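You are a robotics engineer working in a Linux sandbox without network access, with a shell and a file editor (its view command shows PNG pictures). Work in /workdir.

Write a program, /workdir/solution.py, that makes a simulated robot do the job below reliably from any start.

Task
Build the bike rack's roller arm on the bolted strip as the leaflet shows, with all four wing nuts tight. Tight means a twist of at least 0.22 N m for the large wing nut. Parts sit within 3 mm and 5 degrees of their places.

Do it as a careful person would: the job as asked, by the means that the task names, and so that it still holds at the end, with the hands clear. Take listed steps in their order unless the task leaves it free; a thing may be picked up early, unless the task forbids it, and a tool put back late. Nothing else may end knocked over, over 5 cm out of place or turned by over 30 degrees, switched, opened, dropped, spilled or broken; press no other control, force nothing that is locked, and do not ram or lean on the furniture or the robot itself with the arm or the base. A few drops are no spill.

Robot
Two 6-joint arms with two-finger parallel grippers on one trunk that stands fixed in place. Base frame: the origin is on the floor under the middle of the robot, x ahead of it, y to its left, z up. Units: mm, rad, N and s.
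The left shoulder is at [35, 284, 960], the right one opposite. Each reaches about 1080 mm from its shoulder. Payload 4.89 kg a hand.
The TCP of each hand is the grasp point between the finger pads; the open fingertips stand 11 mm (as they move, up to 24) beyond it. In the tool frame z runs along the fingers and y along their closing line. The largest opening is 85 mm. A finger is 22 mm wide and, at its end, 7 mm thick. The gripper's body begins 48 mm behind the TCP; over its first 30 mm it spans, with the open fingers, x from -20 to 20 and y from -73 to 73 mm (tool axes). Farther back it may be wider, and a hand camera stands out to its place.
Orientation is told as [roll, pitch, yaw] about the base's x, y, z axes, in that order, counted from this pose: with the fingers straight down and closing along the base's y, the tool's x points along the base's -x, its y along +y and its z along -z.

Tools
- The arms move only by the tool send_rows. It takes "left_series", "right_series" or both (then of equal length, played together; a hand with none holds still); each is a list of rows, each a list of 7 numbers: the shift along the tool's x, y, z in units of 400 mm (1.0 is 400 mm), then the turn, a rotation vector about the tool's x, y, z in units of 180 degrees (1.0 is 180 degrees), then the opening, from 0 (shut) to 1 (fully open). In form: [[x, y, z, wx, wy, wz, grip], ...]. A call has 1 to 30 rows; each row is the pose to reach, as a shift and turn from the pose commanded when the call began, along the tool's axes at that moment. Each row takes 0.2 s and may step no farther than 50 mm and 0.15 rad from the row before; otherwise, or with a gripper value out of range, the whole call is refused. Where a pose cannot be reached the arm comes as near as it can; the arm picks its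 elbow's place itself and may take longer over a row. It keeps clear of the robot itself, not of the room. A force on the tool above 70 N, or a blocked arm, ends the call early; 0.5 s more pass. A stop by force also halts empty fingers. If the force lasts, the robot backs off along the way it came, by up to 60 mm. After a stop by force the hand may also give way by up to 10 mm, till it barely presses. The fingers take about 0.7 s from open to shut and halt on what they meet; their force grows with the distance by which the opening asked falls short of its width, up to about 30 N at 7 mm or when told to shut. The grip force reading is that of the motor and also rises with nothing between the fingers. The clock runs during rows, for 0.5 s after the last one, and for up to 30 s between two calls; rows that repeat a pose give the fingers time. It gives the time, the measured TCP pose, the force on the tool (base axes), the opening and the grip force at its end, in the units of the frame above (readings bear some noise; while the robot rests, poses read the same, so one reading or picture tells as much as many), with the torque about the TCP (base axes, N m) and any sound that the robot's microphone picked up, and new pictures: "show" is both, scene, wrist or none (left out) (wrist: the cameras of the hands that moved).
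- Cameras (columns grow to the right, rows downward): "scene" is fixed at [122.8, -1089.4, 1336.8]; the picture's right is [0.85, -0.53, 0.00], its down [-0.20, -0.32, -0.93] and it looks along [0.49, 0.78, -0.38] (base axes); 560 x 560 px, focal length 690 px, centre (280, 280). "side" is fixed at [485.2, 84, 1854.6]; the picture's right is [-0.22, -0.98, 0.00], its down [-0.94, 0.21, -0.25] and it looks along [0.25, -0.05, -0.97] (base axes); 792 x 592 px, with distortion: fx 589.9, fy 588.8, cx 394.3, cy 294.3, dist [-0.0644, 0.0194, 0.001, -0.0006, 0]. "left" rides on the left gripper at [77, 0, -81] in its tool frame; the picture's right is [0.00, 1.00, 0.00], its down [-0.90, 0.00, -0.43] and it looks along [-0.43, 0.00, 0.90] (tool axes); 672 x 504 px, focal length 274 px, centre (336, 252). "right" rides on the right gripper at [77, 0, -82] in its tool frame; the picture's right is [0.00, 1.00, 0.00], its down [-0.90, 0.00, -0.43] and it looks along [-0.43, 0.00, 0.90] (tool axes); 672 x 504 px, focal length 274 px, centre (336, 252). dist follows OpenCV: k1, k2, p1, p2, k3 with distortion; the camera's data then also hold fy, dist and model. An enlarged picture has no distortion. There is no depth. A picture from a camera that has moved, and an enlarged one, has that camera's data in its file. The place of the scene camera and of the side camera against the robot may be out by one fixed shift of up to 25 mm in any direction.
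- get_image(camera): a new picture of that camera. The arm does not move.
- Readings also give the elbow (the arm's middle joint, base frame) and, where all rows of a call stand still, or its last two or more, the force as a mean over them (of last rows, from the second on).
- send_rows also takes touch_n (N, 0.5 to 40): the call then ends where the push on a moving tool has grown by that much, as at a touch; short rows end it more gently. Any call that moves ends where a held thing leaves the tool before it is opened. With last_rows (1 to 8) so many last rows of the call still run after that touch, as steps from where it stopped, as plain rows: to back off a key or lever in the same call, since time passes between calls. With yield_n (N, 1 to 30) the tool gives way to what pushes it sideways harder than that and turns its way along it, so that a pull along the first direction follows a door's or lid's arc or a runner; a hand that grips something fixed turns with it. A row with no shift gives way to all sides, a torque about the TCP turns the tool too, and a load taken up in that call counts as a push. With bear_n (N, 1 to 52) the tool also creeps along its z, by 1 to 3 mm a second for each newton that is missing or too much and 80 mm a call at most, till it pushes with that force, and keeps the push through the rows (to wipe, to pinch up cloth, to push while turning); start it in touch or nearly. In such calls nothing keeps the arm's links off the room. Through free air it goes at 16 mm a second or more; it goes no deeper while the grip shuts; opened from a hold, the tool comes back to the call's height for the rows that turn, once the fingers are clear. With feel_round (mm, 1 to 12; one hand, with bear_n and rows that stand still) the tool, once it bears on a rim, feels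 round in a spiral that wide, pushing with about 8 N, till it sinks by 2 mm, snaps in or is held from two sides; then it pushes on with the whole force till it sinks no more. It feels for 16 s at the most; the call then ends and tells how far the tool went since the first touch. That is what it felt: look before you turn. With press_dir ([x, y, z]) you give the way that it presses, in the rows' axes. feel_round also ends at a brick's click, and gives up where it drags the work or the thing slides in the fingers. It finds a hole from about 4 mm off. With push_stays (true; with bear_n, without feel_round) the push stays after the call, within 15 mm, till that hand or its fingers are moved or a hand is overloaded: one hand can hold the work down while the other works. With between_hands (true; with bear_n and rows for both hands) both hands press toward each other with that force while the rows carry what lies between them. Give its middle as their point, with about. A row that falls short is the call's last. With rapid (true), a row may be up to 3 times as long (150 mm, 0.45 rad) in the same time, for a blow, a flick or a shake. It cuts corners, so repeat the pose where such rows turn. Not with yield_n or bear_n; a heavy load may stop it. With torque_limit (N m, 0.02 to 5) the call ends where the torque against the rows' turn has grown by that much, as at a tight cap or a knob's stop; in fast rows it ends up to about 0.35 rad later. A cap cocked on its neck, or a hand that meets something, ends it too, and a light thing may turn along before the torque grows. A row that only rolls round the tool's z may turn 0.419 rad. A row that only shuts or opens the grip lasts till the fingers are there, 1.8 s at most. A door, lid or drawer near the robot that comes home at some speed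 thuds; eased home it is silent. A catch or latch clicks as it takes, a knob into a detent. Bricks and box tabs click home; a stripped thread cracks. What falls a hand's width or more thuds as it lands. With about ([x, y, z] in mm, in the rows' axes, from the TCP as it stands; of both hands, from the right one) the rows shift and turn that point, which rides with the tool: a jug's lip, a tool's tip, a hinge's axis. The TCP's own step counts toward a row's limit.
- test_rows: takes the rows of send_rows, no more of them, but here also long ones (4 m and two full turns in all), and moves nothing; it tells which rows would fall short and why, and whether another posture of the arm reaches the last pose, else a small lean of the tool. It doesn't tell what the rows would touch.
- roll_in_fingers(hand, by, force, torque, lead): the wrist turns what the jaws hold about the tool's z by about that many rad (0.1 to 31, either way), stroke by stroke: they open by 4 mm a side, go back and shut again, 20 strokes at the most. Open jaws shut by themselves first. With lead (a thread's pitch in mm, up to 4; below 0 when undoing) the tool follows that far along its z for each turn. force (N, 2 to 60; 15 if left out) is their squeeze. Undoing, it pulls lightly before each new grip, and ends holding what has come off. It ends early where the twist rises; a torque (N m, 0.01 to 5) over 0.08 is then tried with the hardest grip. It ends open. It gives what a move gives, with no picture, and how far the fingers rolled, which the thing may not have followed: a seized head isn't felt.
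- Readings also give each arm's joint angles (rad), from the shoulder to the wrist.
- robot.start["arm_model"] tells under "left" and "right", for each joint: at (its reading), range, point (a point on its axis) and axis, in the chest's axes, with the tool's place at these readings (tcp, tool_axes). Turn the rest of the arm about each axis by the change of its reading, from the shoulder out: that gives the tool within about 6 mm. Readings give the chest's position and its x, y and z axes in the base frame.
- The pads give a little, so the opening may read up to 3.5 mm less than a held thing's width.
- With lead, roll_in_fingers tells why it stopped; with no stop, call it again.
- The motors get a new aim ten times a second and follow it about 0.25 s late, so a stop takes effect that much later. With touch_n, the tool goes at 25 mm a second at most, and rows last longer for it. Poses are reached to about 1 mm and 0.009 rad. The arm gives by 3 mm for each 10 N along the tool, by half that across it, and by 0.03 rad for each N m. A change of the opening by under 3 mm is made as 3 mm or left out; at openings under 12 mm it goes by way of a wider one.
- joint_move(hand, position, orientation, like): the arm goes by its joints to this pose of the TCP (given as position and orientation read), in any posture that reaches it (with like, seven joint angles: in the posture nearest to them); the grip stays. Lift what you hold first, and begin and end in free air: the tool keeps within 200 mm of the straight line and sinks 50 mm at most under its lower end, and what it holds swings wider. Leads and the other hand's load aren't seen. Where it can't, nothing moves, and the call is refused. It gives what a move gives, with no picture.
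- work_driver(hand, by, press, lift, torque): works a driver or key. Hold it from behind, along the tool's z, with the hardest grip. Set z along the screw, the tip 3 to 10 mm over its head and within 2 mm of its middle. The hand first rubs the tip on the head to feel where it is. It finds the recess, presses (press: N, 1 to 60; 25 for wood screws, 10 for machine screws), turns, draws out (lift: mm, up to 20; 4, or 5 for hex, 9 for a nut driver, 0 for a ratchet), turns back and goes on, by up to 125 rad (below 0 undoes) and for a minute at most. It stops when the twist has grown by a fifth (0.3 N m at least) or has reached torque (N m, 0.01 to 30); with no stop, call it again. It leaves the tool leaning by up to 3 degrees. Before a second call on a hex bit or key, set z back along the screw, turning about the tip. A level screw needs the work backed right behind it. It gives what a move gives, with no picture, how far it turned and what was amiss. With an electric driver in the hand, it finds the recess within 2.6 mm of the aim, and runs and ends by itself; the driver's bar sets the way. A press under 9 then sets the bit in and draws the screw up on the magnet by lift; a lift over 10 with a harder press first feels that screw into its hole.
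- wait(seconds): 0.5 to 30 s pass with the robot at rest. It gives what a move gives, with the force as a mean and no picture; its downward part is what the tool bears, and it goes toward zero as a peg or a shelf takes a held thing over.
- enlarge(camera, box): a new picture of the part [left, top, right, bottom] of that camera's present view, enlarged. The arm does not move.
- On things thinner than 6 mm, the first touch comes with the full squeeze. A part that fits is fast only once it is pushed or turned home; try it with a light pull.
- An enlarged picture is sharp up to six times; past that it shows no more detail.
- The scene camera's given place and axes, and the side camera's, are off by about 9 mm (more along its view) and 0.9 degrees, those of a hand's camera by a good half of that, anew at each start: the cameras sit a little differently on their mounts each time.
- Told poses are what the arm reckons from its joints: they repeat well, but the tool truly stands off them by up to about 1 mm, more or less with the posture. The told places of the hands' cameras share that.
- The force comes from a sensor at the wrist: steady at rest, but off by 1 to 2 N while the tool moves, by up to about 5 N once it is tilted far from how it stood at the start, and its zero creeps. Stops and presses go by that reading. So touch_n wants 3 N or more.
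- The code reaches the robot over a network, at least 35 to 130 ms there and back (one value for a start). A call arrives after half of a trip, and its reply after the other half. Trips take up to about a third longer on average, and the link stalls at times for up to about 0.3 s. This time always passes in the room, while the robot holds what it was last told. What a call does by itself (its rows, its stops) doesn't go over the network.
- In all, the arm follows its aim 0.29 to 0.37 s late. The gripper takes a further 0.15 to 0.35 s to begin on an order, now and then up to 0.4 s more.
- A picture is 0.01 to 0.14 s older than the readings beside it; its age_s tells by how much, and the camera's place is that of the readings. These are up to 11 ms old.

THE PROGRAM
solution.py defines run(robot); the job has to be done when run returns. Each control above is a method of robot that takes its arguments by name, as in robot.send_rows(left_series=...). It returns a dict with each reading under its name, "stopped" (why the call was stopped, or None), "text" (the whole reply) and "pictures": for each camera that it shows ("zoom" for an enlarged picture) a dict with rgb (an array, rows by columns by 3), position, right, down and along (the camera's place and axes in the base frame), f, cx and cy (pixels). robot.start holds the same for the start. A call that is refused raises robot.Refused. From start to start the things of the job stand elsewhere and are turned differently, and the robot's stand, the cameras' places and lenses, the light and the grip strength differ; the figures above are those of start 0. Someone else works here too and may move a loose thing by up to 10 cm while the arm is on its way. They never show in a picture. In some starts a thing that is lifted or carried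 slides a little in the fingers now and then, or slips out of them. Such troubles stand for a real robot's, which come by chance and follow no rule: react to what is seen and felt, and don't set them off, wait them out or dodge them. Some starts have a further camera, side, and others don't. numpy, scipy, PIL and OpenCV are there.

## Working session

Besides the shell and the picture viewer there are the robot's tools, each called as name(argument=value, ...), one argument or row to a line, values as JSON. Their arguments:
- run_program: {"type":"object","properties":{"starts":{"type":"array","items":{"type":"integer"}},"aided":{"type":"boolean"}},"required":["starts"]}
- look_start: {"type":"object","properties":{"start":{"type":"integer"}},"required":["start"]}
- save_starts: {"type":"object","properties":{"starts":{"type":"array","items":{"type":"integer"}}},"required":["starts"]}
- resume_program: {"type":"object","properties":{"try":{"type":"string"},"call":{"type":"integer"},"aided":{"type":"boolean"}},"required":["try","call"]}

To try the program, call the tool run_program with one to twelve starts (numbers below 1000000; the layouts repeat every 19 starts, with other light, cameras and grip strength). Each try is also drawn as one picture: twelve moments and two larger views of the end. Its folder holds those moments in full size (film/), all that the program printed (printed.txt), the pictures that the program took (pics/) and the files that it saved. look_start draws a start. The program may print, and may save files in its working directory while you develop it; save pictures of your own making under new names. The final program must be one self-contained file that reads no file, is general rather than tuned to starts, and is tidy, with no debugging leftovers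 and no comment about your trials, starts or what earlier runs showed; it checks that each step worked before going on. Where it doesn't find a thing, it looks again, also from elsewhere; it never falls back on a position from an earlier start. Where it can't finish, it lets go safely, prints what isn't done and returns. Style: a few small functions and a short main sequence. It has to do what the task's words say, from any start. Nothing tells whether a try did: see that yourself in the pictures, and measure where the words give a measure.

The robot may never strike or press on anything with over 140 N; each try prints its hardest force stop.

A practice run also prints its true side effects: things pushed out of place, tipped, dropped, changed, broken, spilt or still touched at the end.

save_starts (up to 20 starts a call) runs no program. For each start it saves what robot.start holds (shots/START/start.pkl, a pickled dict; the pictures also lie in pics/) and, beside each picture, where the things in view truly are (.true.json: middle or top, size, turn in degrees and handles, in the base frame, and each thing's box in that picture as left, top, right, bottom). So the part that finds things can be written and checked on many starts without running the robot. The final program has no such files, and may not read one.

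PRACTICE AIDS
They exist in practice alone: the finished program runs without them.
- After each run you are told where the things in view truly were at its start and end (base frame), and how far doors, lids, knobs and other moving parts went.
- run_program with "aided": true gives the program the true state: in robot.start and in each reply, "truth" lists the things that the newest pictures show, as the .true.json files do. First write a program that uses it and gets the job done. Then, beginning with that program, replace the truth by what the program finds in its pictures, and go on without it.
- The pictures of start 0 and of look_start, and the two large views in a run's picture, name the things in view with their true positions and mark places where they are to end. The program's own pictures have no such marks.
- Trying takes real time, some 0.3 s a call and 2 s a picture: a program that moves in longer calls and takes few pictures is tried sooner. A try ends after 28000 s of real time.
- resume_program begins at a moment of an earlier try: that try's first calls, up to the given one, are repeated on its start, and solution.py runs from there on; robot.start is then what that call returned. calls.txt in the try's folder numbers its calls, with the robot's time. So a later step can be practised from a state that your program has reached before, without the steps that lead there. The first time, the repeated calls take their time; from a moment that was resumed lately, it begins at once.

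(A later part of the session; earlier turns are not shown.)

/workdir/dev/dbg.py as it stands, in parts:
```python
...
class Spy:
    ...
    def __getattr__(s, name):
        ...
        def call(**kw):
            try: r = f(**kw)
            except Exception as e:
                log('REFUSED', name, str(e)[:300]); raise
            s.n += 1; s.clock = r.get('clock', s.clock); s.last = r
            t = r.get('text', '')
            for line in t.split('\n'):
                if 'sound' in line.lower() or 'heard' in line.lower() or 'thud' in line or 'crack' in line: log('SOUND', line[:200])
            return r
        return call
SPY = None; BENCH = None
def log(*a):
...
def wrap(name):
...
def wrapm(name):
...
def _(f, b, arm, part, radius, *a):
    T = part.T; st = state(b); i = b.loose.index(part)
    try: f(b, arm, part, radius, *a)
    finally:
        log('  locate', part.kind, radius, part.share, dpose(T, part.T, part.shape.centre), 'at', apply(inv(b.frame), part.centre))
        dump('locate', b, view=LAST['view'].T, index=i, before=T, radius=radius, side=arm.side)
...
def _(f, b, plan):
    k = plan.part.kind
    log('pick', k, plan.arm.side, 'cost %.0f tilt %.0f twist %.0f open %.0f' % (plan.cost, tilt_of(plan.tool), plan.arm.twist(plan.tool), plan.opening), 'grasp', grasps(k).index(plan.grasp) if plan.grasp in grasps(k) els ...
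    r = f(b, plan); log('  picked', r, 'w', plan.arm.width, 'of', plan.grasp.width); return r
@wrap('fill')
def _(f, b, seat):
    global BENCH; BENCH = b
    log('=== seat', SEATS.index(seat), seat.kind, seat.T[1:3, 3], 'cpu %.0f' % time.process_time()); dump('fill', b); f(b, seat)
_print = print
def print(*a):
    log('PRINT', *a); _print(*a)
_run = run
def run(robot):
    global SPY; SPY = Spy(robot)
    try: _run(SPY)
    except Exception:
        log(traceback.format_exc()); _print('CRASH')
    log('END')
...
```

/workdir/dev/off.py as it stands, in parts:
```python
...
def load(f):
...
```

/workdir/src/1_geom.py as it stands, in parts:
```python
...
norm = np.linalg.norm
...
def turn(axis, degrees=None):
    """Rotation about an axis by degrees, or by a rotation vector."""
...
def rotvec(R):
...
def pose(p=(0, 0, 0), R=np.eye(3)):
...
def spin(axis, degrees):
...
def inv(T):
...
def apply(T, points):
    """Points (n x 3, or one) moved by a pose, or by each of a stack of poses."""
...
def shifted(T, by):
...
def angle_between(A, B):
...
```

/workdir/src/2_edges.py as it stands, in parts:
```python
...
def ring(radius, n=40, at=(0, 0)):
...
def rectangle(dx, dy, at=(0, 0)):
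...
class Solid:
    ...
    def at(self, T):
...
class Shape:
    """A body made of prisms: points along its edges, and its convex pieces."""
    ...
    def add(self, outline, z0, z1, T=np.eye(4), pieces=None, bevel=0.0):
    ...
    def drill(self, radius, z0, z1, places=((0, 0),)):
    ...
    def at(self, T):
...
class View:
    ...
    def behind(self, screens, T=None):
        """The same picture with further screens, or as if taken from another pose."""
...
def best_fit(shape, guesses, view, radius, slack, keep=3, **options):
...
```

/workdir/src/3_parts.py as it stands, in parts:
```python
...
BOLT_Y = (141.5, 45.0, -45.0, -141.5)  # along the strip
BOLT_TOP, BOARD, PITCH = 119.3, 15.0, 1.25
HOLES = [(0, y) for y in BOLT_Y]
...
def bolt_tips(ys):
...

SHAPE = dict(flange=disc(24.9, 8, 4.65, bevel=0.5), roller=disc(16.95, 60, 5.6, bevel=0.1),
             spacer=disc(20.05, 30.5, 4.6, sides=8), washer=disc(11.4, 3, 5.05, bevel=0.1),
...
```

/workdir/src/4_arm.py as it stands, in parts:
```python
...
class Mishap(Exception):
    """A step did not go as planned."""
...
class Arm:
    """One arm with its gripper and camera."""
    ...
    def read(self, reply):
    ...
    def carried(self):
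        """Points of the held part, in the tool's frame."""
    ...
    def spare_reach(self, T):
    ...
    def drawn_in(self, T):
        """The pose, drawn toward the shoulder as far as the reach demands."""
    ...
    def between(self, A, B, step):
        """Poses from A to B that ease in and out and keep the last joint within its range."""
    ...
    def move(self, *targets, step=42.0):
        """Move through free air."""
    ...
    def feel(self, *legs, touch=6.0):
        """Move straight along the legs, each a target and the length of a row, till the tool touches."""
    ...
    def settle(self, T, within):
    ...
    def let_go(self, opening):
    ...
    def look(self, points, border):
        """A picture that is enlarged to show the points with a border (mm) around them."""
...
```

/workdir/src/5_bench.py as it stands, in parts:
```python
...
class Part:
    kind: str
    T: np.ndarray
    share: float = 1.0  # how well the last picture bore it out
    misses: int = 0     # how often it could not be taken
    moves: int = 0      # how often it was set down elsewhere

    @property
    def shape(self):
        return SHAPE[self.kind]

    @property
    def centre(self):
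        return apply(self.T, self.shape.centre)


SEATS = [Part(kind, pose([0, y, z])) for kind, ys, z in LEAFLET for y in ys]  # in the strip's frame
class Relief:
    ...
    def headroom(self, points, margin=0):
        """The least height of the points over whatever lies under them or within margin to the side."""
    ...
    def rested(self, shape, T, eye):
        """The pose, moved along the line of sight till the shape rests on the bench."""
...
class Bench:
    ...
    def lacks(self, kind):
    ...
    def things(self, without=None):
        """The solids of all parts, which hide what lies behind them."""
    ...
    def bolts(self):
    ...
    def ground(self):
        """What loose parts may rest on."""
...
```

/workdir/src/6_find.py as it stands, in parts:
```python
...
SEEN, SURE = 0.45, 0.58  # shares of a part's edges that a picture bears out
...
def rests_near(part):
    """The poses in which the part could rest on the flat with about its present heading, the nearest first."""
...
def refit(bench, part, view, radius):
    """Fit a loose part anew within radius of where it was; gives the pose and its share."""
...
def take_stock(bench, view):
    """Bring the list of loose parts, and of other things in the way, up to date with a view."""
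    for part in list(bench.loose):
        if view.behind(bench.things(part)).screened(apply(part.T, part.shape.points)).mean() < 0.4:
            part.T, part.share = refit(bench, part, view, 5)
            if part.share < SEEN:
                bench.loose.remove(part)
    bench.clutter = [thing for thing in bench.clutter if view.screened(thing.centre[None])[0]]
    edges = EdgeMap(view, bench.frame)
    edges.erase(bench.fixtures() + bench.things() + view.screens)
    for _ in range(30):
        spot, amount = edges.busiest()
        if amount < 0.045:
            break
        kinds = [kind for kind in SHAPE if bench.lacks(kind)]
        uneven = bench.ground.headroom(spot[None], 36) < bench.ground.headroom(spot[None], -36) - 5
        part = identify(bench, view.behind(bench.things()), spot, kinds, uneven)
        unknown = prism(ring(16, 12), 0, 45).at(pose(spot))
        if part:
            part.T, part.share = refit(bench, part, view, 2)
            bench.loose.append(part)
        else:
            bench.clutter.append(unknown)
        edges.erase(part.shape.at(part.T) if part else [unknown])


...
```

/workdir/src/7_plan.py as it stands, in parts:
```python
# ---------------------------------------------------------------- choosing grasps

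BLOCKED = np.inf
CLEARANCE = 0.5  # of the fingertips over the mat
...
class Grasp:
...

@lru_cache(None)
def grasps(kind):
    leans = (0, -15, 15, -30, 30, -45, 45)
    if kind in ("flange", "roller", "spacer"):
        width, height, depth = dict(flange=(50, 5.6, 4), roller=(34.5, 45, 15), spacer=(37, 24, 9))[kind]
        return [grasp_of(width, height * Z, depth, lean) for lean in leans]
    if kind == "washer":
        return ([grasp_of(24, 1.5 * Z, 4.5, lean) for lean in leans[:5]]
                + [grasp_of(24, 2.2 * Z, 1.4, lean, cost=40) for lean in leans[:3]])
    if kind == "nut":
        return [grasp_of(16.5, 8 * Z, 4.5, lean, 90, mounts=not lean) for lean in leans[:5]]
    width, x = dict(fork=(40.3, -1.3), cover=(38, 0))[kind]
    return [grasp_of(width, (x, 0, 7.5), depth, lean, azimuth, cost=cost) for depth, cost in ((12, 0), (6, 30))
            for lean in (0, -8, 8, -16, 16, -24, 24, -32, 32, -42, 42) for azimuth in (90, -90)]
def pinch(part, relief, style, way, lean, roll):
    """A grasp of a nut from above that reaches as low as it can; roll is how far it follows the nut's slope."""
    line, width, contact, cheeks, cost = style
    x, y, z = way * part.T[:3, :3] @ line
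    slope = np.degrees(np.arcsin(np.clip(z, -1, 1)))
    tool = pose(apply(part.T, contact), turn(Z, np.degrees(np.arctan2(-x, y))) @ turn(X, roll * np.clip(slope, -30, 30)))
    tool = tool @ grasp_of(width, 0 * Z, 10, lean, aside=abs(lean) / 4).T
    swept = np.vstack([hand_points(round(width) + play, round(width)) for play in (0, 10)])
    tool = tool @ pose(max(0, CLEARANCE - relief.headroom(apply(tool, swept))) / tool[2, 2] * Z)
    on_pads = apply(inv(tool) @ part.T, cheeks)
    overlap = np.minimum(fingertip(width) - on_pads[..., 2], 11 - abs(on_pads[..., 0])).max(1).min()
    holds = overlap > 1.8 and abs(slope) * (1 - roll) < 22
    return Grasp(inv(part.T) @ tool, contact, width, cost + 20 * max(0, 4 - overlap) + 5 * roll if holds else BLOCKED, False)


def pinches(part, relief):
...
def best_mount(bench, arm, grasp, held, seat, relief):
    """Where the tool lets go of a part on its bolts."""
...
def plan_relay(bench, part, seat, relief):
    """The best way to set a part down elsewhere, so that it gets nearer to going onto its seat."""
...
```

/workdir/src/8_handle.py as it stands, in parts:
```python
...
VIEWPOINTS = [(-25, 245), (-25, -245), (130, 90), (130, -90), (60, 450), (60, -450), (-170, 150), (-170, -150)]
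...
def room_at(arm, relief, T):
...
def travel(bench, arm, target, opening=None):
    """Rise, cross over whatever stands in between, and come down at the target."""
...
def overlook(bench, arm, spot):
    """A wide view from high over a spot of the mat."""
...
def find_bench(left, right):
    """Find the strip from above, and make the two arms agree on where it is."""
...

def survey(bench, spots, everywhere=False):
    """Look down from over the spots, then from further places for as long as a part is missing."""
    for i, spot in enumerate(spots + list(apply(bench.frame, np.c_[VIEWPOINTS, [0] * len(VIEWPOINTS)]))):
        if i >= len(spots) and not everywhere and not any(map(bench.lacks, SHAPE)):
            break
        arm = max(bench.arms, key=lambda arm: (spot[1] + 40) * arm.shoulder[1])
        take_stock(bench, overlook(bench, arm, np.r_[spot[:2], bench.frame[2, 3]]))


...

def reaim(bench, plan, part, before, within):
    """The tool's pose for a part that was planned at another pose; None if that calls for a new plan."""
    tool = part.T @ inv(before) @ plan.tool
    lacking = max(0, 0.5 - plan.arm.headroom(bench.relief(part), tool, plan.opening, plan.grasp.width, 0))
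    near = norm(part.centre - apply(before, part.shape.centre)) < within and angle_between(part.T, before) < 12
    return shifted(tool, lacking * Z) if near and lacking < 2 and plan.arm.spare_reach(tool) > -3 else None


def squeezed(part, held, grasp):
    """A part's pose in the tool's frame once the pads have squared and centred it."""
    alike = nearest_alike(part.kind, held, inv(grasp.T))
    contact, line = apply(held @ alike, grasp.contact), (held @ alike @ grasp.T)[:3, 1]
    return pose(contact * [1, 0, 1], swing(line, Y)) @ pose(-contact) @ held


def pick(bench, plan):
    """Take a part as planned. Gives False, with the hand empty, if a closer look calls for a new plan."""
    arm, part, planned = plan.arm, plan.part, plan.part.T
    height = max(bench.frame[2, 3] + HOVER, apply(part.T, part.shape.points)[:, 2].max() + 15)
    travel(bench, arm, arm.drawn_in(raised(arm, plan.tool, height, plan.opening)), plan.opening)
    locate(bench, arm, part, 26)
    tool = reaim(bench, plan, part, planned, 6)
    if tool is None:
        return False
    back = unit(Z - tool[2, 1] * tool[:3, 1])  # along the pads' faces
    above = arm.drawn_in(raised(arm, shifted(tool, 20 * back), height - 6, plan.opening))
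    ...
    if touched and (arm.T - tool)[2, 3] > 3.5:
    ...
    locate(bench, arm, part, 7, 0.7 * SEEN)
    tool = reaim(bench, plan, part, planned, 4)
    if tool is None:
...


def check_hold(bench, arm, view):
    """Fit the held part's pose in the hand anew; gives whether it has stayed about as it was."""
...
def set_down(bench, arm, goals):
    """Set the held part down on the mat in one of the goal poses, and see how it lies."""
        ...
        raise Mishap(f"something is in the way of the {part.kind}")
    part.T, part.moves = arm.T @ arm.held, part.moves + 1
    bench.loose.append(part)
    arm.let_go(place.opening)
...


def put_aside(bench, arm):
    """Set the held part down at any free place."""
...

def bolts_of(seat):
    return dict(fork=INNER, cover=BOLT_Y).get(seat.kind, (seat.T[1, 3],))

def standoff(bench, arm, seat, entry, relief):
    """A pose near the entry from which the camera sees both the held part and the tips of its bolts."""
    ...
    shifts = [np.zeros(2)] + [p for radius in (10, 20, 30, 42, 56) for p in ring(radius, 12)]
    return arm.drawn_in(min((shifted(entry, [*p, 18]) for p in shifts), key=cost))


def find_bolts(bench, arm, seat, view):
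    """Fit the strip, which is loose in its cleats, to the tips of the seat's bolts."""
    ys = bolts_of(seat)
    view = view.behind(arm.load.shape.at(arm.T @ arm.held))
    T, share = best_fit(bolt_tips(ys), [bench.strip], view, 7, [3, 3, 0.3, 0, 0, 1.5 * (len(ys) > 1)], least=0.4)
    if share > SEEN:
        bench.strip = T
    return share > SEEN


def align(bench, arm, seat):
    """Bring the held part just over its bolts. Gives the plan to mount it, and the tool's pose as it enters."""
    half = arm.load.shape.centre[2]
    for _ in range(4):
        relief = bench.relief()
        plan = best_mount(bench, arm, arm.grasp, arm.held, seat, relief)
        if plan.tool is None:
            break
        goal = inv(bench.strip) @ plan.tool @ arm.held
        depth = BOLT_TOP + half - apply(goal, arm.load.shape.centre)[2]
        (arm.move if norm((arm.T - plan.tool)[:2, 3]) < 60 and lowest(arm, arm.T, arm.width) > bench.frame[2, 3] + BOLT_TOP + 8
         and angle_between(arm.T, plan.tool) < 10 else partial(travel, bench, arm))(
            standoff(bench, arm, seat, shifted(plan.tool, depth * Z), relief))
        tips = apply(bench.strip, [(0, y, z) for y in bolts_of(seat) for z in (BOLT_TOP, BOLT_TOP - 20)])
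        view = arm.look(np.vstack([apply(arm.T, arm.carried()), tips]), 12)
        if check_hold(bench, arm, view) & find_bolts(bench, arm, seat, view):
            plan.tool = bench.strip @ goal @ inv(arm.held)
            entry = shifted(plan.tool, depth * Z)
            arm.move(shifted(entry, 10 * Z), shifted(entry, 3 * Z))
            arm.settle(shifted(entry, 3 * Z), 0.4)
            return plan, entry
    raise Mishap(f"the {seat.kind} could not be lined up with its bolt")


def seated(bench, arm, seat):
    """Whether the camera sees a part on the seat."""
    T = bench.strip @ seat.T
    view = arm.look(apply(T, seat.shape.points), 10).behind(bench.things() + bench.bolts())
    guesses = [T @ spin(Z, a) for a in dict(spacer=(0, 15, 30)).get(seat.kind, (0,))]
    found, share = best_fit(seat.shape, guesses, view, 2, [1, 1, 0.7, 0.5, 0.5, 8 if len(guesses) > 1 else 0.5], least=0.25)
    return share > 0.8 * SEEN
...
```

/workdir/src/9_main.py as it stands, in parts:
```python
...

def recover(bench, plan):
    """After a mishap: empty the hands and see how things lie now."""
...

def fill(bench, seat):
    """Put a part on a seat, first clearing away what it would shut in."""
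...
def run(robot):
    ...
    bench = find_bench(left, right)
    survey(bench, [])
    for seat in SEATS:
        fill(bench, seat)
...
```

```bash
cd /workdir && python3 - <<'EOF'
def edit(p):
    global s,path
    if path: open(path,'w').write(s)
    path=p; s=open(p).read() if p else None
path=None
def rep(a,b,new):
    global s
    i=s.index(a); j=s.index(b,i) if b else len(s); s=s[:i]+new+s[j:]
def sub(a,b):
    global s
    assert s.count(a)==1,(a,s.count(a)); s=s.replace(a,b)
edit('src/7_plan.py')
sub('''    holds = overlap > 1.8 and abs(slope) * (1 - roll) < 22
    return Grasp(inv(part.T) @ tool, contact, width, cost + 20 * max(0, 4 - overlap) + 5 * roll if holds else BLOCKED, False)
''','''    holds = overlap > 1.8 and abs(slope) * (1 - roll) < 22
    cost += 20 * max(0, 4 - overlap) + 5 * roll + 0.04 * lean ** 2
    return Grasp(inv(part.T) @ tool, contact, width, cost if holds else BLOCKED, mounts=False)
''')
edit('src/3_parts.py')
sub('''SHAPE = dict(flange''','''@lru_cache(None)
def bolt_in_cover(y, washer):
    """A bolt's tip with the cover around it, and with or without its washer."""
    shape = Shape(3.0).add(rectangle(19, 166.5), COVER_TOP - BOARD, COVER_TOP)
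    shape.edges = shape.edges[abs(shape.edges[:, 1] - y) < 40]
    shape.step, top = 1.0, COVER_TOP + 3 * washer
    if washer:
        shape.add(ring(11.4, 40, (0, y)), COVER_TOP, top)
    shape.drill(5.05 if washer else 4.7, top, top, [(0, y)]).drill(3, BOLT_TOP, BOLT_TOP, [(0, y)])
    return shape.add(ring(4, 24, (0, y)), top, BOLT_TOP - 1.5)


SHAPE = dict(flange''')
sub('BOLT_TOP, BOARD, PITCH = 119.3, 15.0, 1.25','BOLT_TOP, COVER_TOP, BOARD, PITCH = 119.3, 106.0, 15.0, 1.25')
edit('src/6_find.py')
sub('''            part.T, part.share = refit(bench, part, view, 5)
            if part.share < SEEN:
                bench.loose.remove(part)
''','''            found = Part(part.kind, *refit(bench, part, view, 5))
            if found.share < SEEN:
                bench.loose.remove(part)
            elif found.share > part.share or norm(found.centre - part.centre) > 3:
                part.T, part.share = found.T, found.share
''')
edit('src/5_bench.py')
sub('share: float = 1.0  #','share: float = 0.6  #')
edit('src/8_handle.py')
rep('def survey(','# ------','''def survey(bench, kind, spots):
    """Look down from over the spots, then from further places for as long as a part of the kind is missing."""
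    further = apply(bench.frame, np.c_[VIEWPOINTS, np.zeros(len(VIEWPOINTS))])
    further = sorted(further, key=lambda spot: norm(spot - spots[0])) if spots else further
    for spot in itertools.chain(spots, itertools.takewhile(lambda _: bench.lacks(kind), further)):
        arm = max(bench.arms, key=lambda arm: (spot[1] + 40) * arm.shoulder[1])
        take_stock(bench, overlook(bench, arm, np.r_[spot[:2], bench.frame[2, 3]]))


''')
rep('def reaim(','def squeezed(','''def reaim(bench, plan, before, within):
    """The tool's pose for a part that was planned at another pose; None if that calls for a new plan."""
    part, was = plan.part, apply(before, plan.part.shape.centre)
    shift, yaw = part.centre - was, rotvec(part.T[:3, :3] @ before[:3, :3].T) * Z
    tool = pose(was + shift * [1, 1, part.kind != "nut"], turn(yaw)) @ pose(-was) @ plan.tool
    lacking = max(0, CLEARANCE - plan.arm.headroom(bench.relief(part), tool, plan.opening, plan.grasp.width, 0))
    near = norm(shift) < within and norm(yaw) < 0.2 and angle_between(part.T, before) < (12 if within > 4 else 25)
    return shifted(tool, lacking * Z) if near and lacking < 2 and plan.arm.spare_reach(tool) > -3 else None


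''')
sub('reaim(bench, plan, part, planned, 6)','reaim(bench, plan, planned, 6)')
sub('reaim(bench, plan, part, planned, 4)','reaim(bench, plan, planned, 4)')
sub('''    part.T, part.moves = arm.T @ arm.held, part.moves + 1
''','''    resting = rests_near(Part(part.kind, arm.T @ arm.held))[0]
    part.T, part.moves = bench.ground.rested(part.shape, resting, resting[:3, 3] + 1e4 * Z), part.moves + 1
''')
rep('def find_bolts(',None,'''def find_bolts(bench, arm, seat, view):
    """Fit the strip, which is loose in its cleats, to the tips of the seat's bolts."""
    ys, T, slack = bolts_of(seat), bench.strip, 3.0
    view = view.behind(arm.load.shape.at(arm.T @ arm.held))
    if seat.kind in ("washer", "nut"):  # the bare bolt mirrors the cover, so that its edges are faint
        T, slack = best_fit(bolt_in_cover(ys[0], seat.kind == "nut"), [T], view, 7, [3, 3, 0.3, 0, 0, 0.5], least=0.3)[0], 0.5
    T, share = best_fit(bolt_tips(ys), [T], view.behind(bench.things()), 2.4 * slack,
                        [slack, slack, 0.3, 0, 0, 1.5 * (len(ys) > 1)], least=0.3)
    if share > SEEN:
        bench.strip = T
    return share > SEEN


def align(bench, arm, seat):
    """Bring the held part just over its bolts. Gives the plan to mount it, and the tool's pose as it enters."""
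    for attempt in range(4):
        relief = bench.relief()
        plan = best_mount(bench, arm, arm.grasp, arm.held, seat, relief)
        if plan.tool is None:
            break
        goal, middle = inv(bench.strip) @ plan.tool @ arm.held, arm.load.shape.centre
        depth = BOLT_TOP + middle[2] - apply(goal, middle)[2]
        outlook = standoff(bench, arm, seat, shifted(plan.tool, depth * Z), relief, attempt)
        if min(room_at(arm, relief, T) for T in arm.between(arm.T, outlook, 10)) > 2 and angle_between(arm.T, outlook) < 10:
            arm.move(outlook)
        else:
            travel(bench, arm, outlook)
        tips = apply(bench.strip, [(0, y, z) for y in bolts_of(seat) for z in (BOLT_TOP, BOLT_TOP - 20)])
        view = arm.look(np.vstack([apply(arm.T, arm.carried()), tips]), 12)
        if check_hold(bench, arm, view) & find_bolts(bench, arm, seat, view):
            plan.tool = bench.strip @ goal @ inv(arm.held)
            entry = shifted(plan.tool, depth * Z)
            arm.move(shifted(entry, 10 * Z), shifted(entry, 3 * Z))
            arm.settle(shifted(entry, 3 * Z), 0.4)
            return plan, entry
    raise Mishap(f"the {seat.kind} could not be lined up with its bolt")


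def lower(arm, target):
    """Lower the held part to the target, nudging it sideways wherever it catches. Gives whether it got there."""
    for nudge in NUDGES:
        height = (arm.T - target)[2, 3]
        legs = ((height + 1, 2), (max(height - 7, 2), 1.5), (2, 3.5), (-1, 1.5))
        arm.feel(*((shifted(target, [*nudge, z]), step) for z, step in legs))
        if (arm.T - target)[2, 3] < 3:
            return True
    return False


def seated(bench, arm, seat):
    """Whether the camera sees a part on the seat."""
    T = bench.strip @ seat.T
    view = arm.look(apply(T, seat.shape.points), 10).behind(bench.things() + bench.bolts())
    guesses = [T @ spin(Z, a) for a in dict(spacer=(0, 15, 30)).get(seat.kind, (0,))]
    found, share = best_fit(seat.shape, guesses, view, 3, [1, 1, 0.7, 0.5, 0.5, 8 if len(guesses) > 1 else 0.5], least=0.25)
    return share > 0.8 * SEEN


def mount(bench, arm, seat):
    """Thread the held part on its bolts, lower it as far as the hand can go, and let go."""
    for _ in range(3):
        plan, entry = align(bench, arm, seat)
        try:
            down = lower(arm, plan.tool)
        except Slip:
            arm.let_go(plan.opening)
            if seated(bench, arm, seat):
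                return
            raise
        if down or (entry - arm.T)[2, 3] > 5 and (arm.T - plan.tool)[2, 3] < 6:
            arm.let_go(plan.opening)
            if not seated(bench, arm, seat):
                print("not seen on its seat")
            return
        arm.feel((shifted(arm.T, ((entry - arm.T)[2, 3] + 15) * Z), 4), touch=15)
    raise Mishap(f"the {seat.kind} does not go onto its bolt")


''')
sub('''def bolts_of(seat):''','''NUDGES = [(0, 0)] + [r * np.array(d) for r in (0.9, 1.8) for d in ((1, 0), (-1, 0), (0, 1), (0, -1))] + [(0, 0)]


def bolts_of(seat):''')
sub('def standoff(bench, arm, seat, entry, relief):','def standoff(bench, arm, seat, entry, relief, rank):')
sub('''    return arm.drawn_in(min((shifted(entry, [*p, 18]) for p in shifts), key=cost))''','''    return arm.drawn_in(sorted((shifted(entry, [*p, 18]) for p in shifts), key=cost)[2 * rank])''')
edit('src/9_main.py')
rep('def recover(','def fill(','''def recover(bench, kind, spots):
    """After a mishap: empty the hands and see how things lie now."""
    for arm in bench.arms:
        if arm.load:
            put_aside(bench, arm)
    survey(bench, kind, spots)


''')
sub('recover(bench, plan)','recover(bench, (plan.part or seat).kind, [plan.part.centre] if plan.part else [])')
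sub('''    survey(bench, [])
''','')
edit(None)
EOF
cat > dev/x1.py <<'EOF'

# experiment: upright every nut, then pick it by the boss and put it back
def _run(robot):
    global BENCH
    left, right = Arm(robot, "left"), Arm(robot, "right")
    BENCH = bench = find_bench(left, right)
    for part in [p for p in bench.loose if p.kind == 'nut']:
        log('=== seat 0 nut')
        for k in range(6):
            if SPY.clock > 330: return
            if part.T[2, 2] > 0.97 and part.moves: log('UPRIGHT'); break
            plan = plan_relay(bench, part, SEATS[-1], bench.relief(part))
            try:
                if not plan.part: log('NOPLAN'); break
                if pick(bench, plan): set_down(bench, plan.arm, plan.goals)
            except Mishap as e:
                log('PRINT', e)
                if part not in bench.loose and not plan.arm.load: break
                if plan.arm.load: put_aside(bench, plan.arm)
                elif 'where it was' in str(e): break
    for arm in bench.arms: travel(bench, arm, arm.home)
EOF
python3 - <<'EOF'
p='/workdir/dev/dbg.py'; s=open(p).read()
s=s.replace("""    r = f(b, plan); log('  picked', r, 'w', plan.arm.width, 'of', plan.grasp.width); return r""","""    r = f(b, plan); log('  picked', r, 'w', plan.arm.width, 'of', plan.grasp.width); return r
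@wrapm('grip')
def _(f, arm, opening):
    f(arm, opening)
    if opening == 0: log('   shut', arm.width, 'F', arm.force)
@wrap('set_down')
def _(f, b, arm, goals):
    log('set_down'); f(b, arm, goals)""")
s=s.replace("""'at', apply(inv(b.frame), part.centre))""","""'at', apply(inv(b.frame), part.centre), 'r%.0f e%.0f' % tuple(np.degrees(np.arcsin(part.T[2, 1:3].clip(-1, 1)))))""")
s=s.replace("""            s.n += 1; s.clock""","""            if s.clock > CAP: raise KeyboardInterrupt('time cap')
            s.n += 1; s.clock""").replace("SPY = None; BENCH = None","SPY = None; BENCH = None; CAP = 1900").replace("    except Exception:\n        log(traceback","    except (Exception, KeyboardInterrupt):\n        log(traceback")
open(p,'w').write(s)
EOF
bash dev/mk.sh dev/dbg.py dev/x1.py
```

```text
(no output)
```

run_program(
  starts=[0,7,11,13,14,17],
)

```text
start 0: the program ran to its end; ended at 104 s after 42 calls; force stops 0; side effects: none; picture: runs/016_start0/film.png
truly, at the start (base frame, mm): tyre flange middle [864.0, 449.0, 755.0], turned -12.0 degrees; tyre flange middle [645.0, 376.0, 756.0], turned 98.0 degrees; oiled roller middle [704.0, 74.0, 782.0], turned -45.0 degrees; tyre flange middle [778.0, 444.0, 756.0], turned 74.0 degrees; tyre flange middle [716.0, 355.0, 756.0], turned 101.0 degrees; oiled roller middle [762.0, 165.0, 782.0], turned -85.0 degrees; short spacer middle [683.0, -68.0, 767.0], turned -25.0 degrees; short spacer middle [749.0, -363.0, 767.0], turned 145.0 degrees; short spacer middle [930.0, -441.0, 767.0], turned 2.0 degrees; short spacer middle [751.0, -455.0, 767.0], turned -22.0 degrees; tyre fork middle [892.0, 315.0, 771.0], turned -90.0 degrees; cover strip middle [920.0, -15.0, 771.0],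 turned -90.0 degrees; wide washer middle [820.0, -250.0, 765.0], turned -90.0 degrees; wide washer middle [820.0, -305.0, 765.0], turned -90.0 degrees; wide washer middle [820.0, -360.0, 765.0], turned -90.0 degrees; wide washer middle [820.0, -415.0, 765.0], turned -90.0 degrees
truly, at the end (base frame, mm): tyre flange middle [864.0, 449.0, 755.0], turned -12.0 degrees; tyre flange middle [645.0, 376.0, 756.0], turned 98.0 degrees; oiled roller middle [704.0, 74.0, 782.0], turned -45.0 degrees; tyre flange middle [778.0, 444.0, 756.0], turned 74.0 degrees; tyre flange middle [716.0, 355.0, 756.0], turned 101.0 degrees; oiled roller middle [762.0, 165.0, 782.0], turned -85.0 degrees; short spacer middle [683.0, -68.0, 767.0], turned -25.0 degrees; short spacer middle [749.0, -363.0, 767.0], turned 145.0 degrees; short spacer middle [930.0, -441.0, 767.0], turned 2.0 degrees; short spacer middle [751.0, -455.0, 767.0], turned -22.0 degrees; tyre fork middle [892.0, 315.0, 771.0], turned -90.0 degrees; cover strip middle [920.0, -15.0, 771.0], turned -90.0 degrees; wide washer middle [820.0, -250.0, 765.0], turned -90.0 degrees; wide washer middle [820.0, -305.0, 765.0], turned -90.0 degrees; wide washer middle [820.0, -360.0, 765.0], turned -90.0 degrees; wide washer middle [820.0, -415.0, 765.0], turned -90.0 degrees
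CRASH

start 7: the program ran to its end; ended at 203 s after 83 calls; force stops 0; side effects: none; picture: runs/016_start7/film.png
truly, at the start (base frame, mm): tyre flange middle [693.0, 453.0, 753.0], turned -172.0 degrees; tyre flange middle [809.0, 374.0, 756.0], turned -73.0 degrees; oiled roller middle [876.0, 198.0, 782.0], turned 96.0 degrees; tyre flange middle [765.0, 289.0, 756.0], turned -46.0 degrees; tyre flange middle [676.0, 104.0, 756.0], turned -136.0 degrees; oiled roller middle [694.0, 222.0, 782.0], turned -145.0 degrees; short spacer middle [905.0, -245.0, 767.0], turned -90.0 degrees; short spacer middle [894.0, -370.0, 767.0], turned -113.0 degrees; short spacer middle [752.0, -313.0, 767.0], turned -88.0 degrees; short spacer middle [932.0, -307.0, 767.0], turned 52.0 degrees; tyre fork middle [892.0, 315.0, 771.0], turned -90.0 degrees; cover strip middle [920.0, -15.0, 771.0], turned -90.0 degrees; wide washer middle [820.0, -250.0, 765.0], turned -90.0 degrees; wide washer middle [820.0, -305.0, 765.0], turned -90.0 degrees; wide washer middle [820.0, -360.0, 765.0], turned -90.0 degrees; wide washer middle [820.0, -415.0, 765.0], turned -90.0 degrees
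truly, at the end (base frame, mm): tyre flange middle [693.0, 453.0, 753.0], turned -172.0 degrees; tyre flange middle [809.0, 374.0, 756.0], turned -73.0 degrees; oiled roller middle [876.0, 198.0, 782.0], turned 96.0 degrees; tyre flange middle [765.0, 289.0, 756.0], turned -46.0 degrees; tyre flange middle [676.0, 104.0, 756.0], turned -136.0 degrees; oiled roller middle [694.0, 222.0, 782.0], turned -145.0 degrees; short spacer middle [905.0, -245.0, 767.0], turned -90.0 degrees; short spacer middle [894.0, -370.0, 767.0], turned -113.0 degrees; short spacer middle [752.0, -313.0, 767.0], turned -88.0 degrees; short spacer middle [932.0, -307.0, 767.0], turned 52.0 degrees; tyre fork middle [892.0, 315.0, 771.0], turned -90.0 degrees; cover strip middle [920.0, -15.0, 771.0], turned -90.0 degrees; wide washer middle [820.0, -250.0, 765.0], turned -90.0 degrees; wide washer middle [820.0, -305.0, 765.0], turned -90.0 degrees; wide washer middle [820.0, -360.0, 765.0], turned -90.0 degrees; wide washer middle [820.0, -415.0, 765.0], turned -90.0 degrees

start 11: the program ran to its end; ended at 166 s after 72 calls; force stops 0; side effects: none; picture: runs/016_start11/film.png
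truly, at the start (base frame, mm): tyre flange middle [613.0, 221.0, 756.0], turned 168.0 degrees; tyre flange middle [730.0, 447.0, 756.0], turned -114.0 degrees; oiled roller middle [640.0, 87.0, 782.0], turned -87.0 degrees; tyre flange middle [603.0, 434.0, 756.0], turned -169.0 degrees; tyre flange middle [702.0, 338.0, 756.0], turned 145.0 degrees; oiled roller middle [792.0, 210.0, 782.0], turned 47.0 degrees; short spacer middle [652.0, -153.0, 767.0], turned -172.0 degrees; short spacer middle [701.0, -387.0, 767.0], turned 3.0 degrees; short spacer middle [828.0, -391.0, 767.0], turned 21.0 degrees; short spacer middle [837.0, -453.0, 767.0], turned 150.0 degrees; tyre fork middle [842.0, 315.0, 771.0], turned -90.0 degrees; cover strip middle [870.0, -15.0, 771.0], turned -90.0 degrees; wide washer middle [770.0, -250.0, 765.0], turned -90.0 degrees; wide washer middle [770.0, -305.0, 765.0], turned -90.0 degrees; wide washer middle [770.0, -360.0, 765.0], turned -90.0 degrees; wide washer middle [770.0, -415.0, 765.0], turned -90.0 degrees
truly, at the end (base frame, mm): tyre flange middle [613.0, 221.0, 756.0], turned 168.0 degrees; tyre flange middle [730.0, 450.0, 754.0], turned -112.0 degrees; oiled roller middle [640.0, 87.0, 782.0], turned -87.0 degrees; tyre flange middle [603.0, 434.0, 756.0], turned -169.0 degrees; tyre flange middle [702.0, 338.0, 756.0], turned 145.0 degrees; oiled roller middle [792.0, 210.0, 782.0], turned 47.0 degrees; short spacer middle [652.0, -153.0, 767.0], turned -172.0 degrees; short spacer middle [701.0, -387.0, 767.0], turned 3.0 degrees; short spacer middle [828.0, -391.0, 767.0], turned 21.0 degrees; short spacer middle [837.0, -453.0, 767.0], turned 150.0 degrees; tyre fork middle [842.0, 315.0, 771.0], turned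 -90.0 degrees; cover strip middle [870.0, -15.0, 771.0], turned -90.0 degrees; wide washer middle [770.0, -250.0, 765.0], turned -90.0 degrees; wide washer middle [770.0, -305.0, 765.0], turned -90.0 degrees; wide washer middle [770.0, -360.0, 765.0], turned -90.0 degrees; wide washer middle [770.0, -415.0, 765.0], turned -90.0 degrees

start 13: the program ran to its end; ended at 244 s after 103 calls; force stops 0; side effects: none; picture: runs/016_start13/film.png
truly, at the start (base frame, mm): tyre flange middle [561.0, 48.0, 756.0], turned 111.0 degrees; tyre flange middle [714.0, 289.0, 756.0], turned 75.0 degrees; oiled roller middle [659.0, 175.0, 782.0], turned 126.0 degrees; tyre flange middle [556.0, 321.0, 756.0], turned 33.0 degrees; tyre flange middle [533.0, 143.0, 755.0], turned -171.0 degrees; oiled roller middle [794.0, 182.0, 782.0], turned 4.0 degrees; short spacer middle [805.0, -245.0, 767.0], turned -90.0 degrees; short spacer middle [622.0, -293.0, 767.0], turned 178.0 degrees; short spacer middle [790.0, -343.0, 767.0], turned -76.0 degrees; short spacer middle [656.0, -456.0, 767.0], turned -77.0 degrees; tyre fork middle [792.0, 315.0, 771.0], turned -90.0 degrees; cover strip middle [820.0, -15.0, 771.0], turned -90.0 degrees; wide washer middle [720.0, -250.0, 765.0], turned -90.0 degrees; wide washer middle [720.0, -305.0, 765.0], turned -90.0 degrees; wide washer middle [720.0, -360.0, 765.0], turned -90.0 degrees; wide washer middle [720.0, -415.0, 765.0], turned -90.0 degrees
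truly, at the end (base frame, mm): tyre flange middle [561.0, 48.0, 756.0], turned 111.0 degrees; tyre flange middle [714.0, 289.0, 756.0], turned 75.0 degrees; oiled roller middle [659.0, 175.0, 782.0], turned 126.0 degrees; tyre flange middle [556.0, 321.0, 756.0], turned 33.0 degrees; tyre flange middle [530.0, 143.0, 754.0], turned -170.0 degrees; oiled roller middle [794.0, 182.0, 782.0], turned 4.0 degrees; short spacer middle [805.0, -245.0, 767.0], turned -90.0 degrees; short spacer middle [622.0, -293.0, 767.0], turned 178.0 degrees; short spacer middle [790.0, -343.0, 767.0], turned -76.0 degrees; short spacer middle [656.0, -456.0, 767.0], turned -77.0 degrees; tyre fork middle [792.0, 315.0, 771.0], turned -90.0 degrees; cover strip middle [820.0, -15.0, 771.0], turned -90.0 degrees; wide washer middle [720.0, -250.0, 765.0], turned -90.0 degrees; wide washer middle [720.0, -305.0, 765.0], turned -90.0 degrees; wide washer middle [720.0, -360.0, 765.0], turned -90.0 degrees; wide washer middle [720.0, -415.0, 765.0], turned -90.0 degrees

start 14: the program ran to its end; ended at 204 s after 90 calls; force stops 0; side effects: arm nut1 is still touched; arm nut3 is still touched; picture: runs/016_start14/film.png
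truly, at the start (base frame, mm): tyre flange middle [630.0, 303.0, 752.0], turned -70.0 degrees; tyre flange middle [724.0, 260.0, 756.0], turned -173.0 degrees; oiled roller middle [760.0, -86.0, 782.0], turned 53.0 degrees; tyre flange middle [654.0, -50.0, 756.0], turned 175.0 degrees; tyre flange middle [810.0, 131.0, 756.0], turned 89.0 degrees; oiled roller middle [717.0, 62.0, 782.0], turned -5.0 degrees; short spacer middle [968.0, -448.0, 763.0], turned -11.0 degrees; short spacer middle [800.0, -617.0, 767.0], turned -80.0 degrees; short spacer middle [905.0, -457.0, 767.0], turned -90.0 degrees; short spacer middle [869.0, -572.0, 767.0], turned -11.0 degrees; tyre fork middle [892.0, 165.0, 771.0], turned -90.0 degrees; cover strip middle [920.0, -165.0, 771.0], turned -90.0 degrees; wide washer middle [820.0, -400.0, 765.0], turned -90.0 degrees; wide washer middle [820.0, -455.0, 765.0], turned -90.0 degrees; wide washer middle [820.0, -510.0, 765.0], turned -90.0 degrees; wide washer middle [820.0, -565.0, 765.0], turned -90.0 degrees
truly, at the end (base frame, mm): tyre flange middle [630.0, 304.0, 752.0], turned -70.0 degrees; tyre flange middle [724.0, 260.0, 756.0], turned -173.0 degrees; oiled roller middle [760.0, -86.0, 782.0], turned 53.0 degrees; tyre flange middle [654.0, -50.0, 756.0], turned 175.0 degrees; tyre flange middle [810.0, 131.0, 756.0], turned 89.0 degrees; oiled roller middle [717.0, 62.0, 782.0], turned -5.0 degrees; short spacer middle [968.0, -448.0, 763.0], turned -11.0 degrees; short spacer middle [800.0, -617.0, 767.0], turned -80.0 degrees; short spacer middle [905.0, -457.0, 767.0], turned -90.0 degrees; short spacer middle [869.0, -572.0, 767.0], turned -11.0 degrees; tyre fork middle [892.0, 165.0, 771.0], turned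 -90.0 degrees; cover strip middle [920.0, -165.0, 771.0], turned -90.0 degrees; wide washer middle [820.0, -400.0, 765.0], turned -90.0 degrees; wide washer middle [820.0, -455.0, 765.0], turned -90.0 degrees; wide washer middle [820.0, -510.0, 765.0], turned -90.0 degrees; wide washer middle [820.0, -565.0, 765.0], turned -90.0 degrees
CRASH

start 17: the program ran to its end; ended at 138 s after 58 calls; force stops 0; side effects: none; picture: runs/016_start17/film.png
truly, at the start (base frame, mm): tyre flange middle [869.0, 271.0, 756.0], turned -74.0 degrees; tyre flange middle [692.0, 223.0, 756.0], turned 44.0 degrees; oiled roller middle [692.0, 52.0, 782.0], turned -27.0 degrees; tyre flange middle [668.0, 145.0, 756.0], turned -169.0 degrees; tyre flange middle [653.0, -121.0, 756.0], turned -159.0 degrees; oiled roller middle [752.0, 17.0, 782.0], turned 99.0 degrees; short spacer middle [745.0, -380.0, 767.0], turned -4.0 degrees; short spacer middle [934.0, -523.0, 767.0], turned -26.0 degrees; short spacer middle [767.0, -538.0, 767.0], turned 103.0 degrees; short spacer middle [871.0, -490.0, 767.0], turned 63.0 degrees; tyre fork middle [892.0, 165.0, 771.0], turned -90.0 degrees; cover strip middle [920.0, -165.0, 771.0], turned -90.0 degrees; wide washer middle [820.0, -400.0, 765.0], turned -90.0 degrees; wide washer middle [820.0, -455.0, 765.0], turned -90.0 degrees; wide washer middle [820.0, -510.0, 765.0], turned -90.0 degrees; wide washer middle [820.0, -565.0, 765.0], turned -90.0 degrees
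truly, at the end (base frame, mm): tyre flange middle [869.0, 271.0, 756.0], turned -74.0 degrees; tyre flange middle [692.0, 223.0, 756.0], turned 44.0 degrees; oiled roller middle [692.0, 52.0, 782.0], turned -27.0 degrees; tyre flange middle [668.0, 145.0, 756.0], turned -169.0 degrees; tyre flange middle [653.0, -121.0, 756.0], turned -159.0 degrees; oiled roller middle [752.0, 17.0, 782.0], turned 99.0 degrees; short spacer middle [745.0, -380.0, 767.0], turned -4.0 degrees; short spacer middle [934.0, -523.0, 767.0], turned -26.0 degrees; short spacer middle [767.0, -539.0, 767.0], turned 105.0 degrees; short spacer middle [871.0, -490.0, 767.0], turned 63.0 degrees; tyre fork middle [892.0, 165.0, 771.0], turned -90.0 degrees; cover strip middle [920.0, -165.0, 771.0], turned -90.0 degrees; wide washer middle [820.0, -400.0, 765.0], turned -90.0 degrees; wide washer middle [820.0, -455.0, 765.0], turned -90.0 degrees; wide washer middle [820.0, -510.0, 765.0], turned -90.0 degrees; wide washer middle [820.0, -565.0, 765.0], turned -90.0 degrees
```

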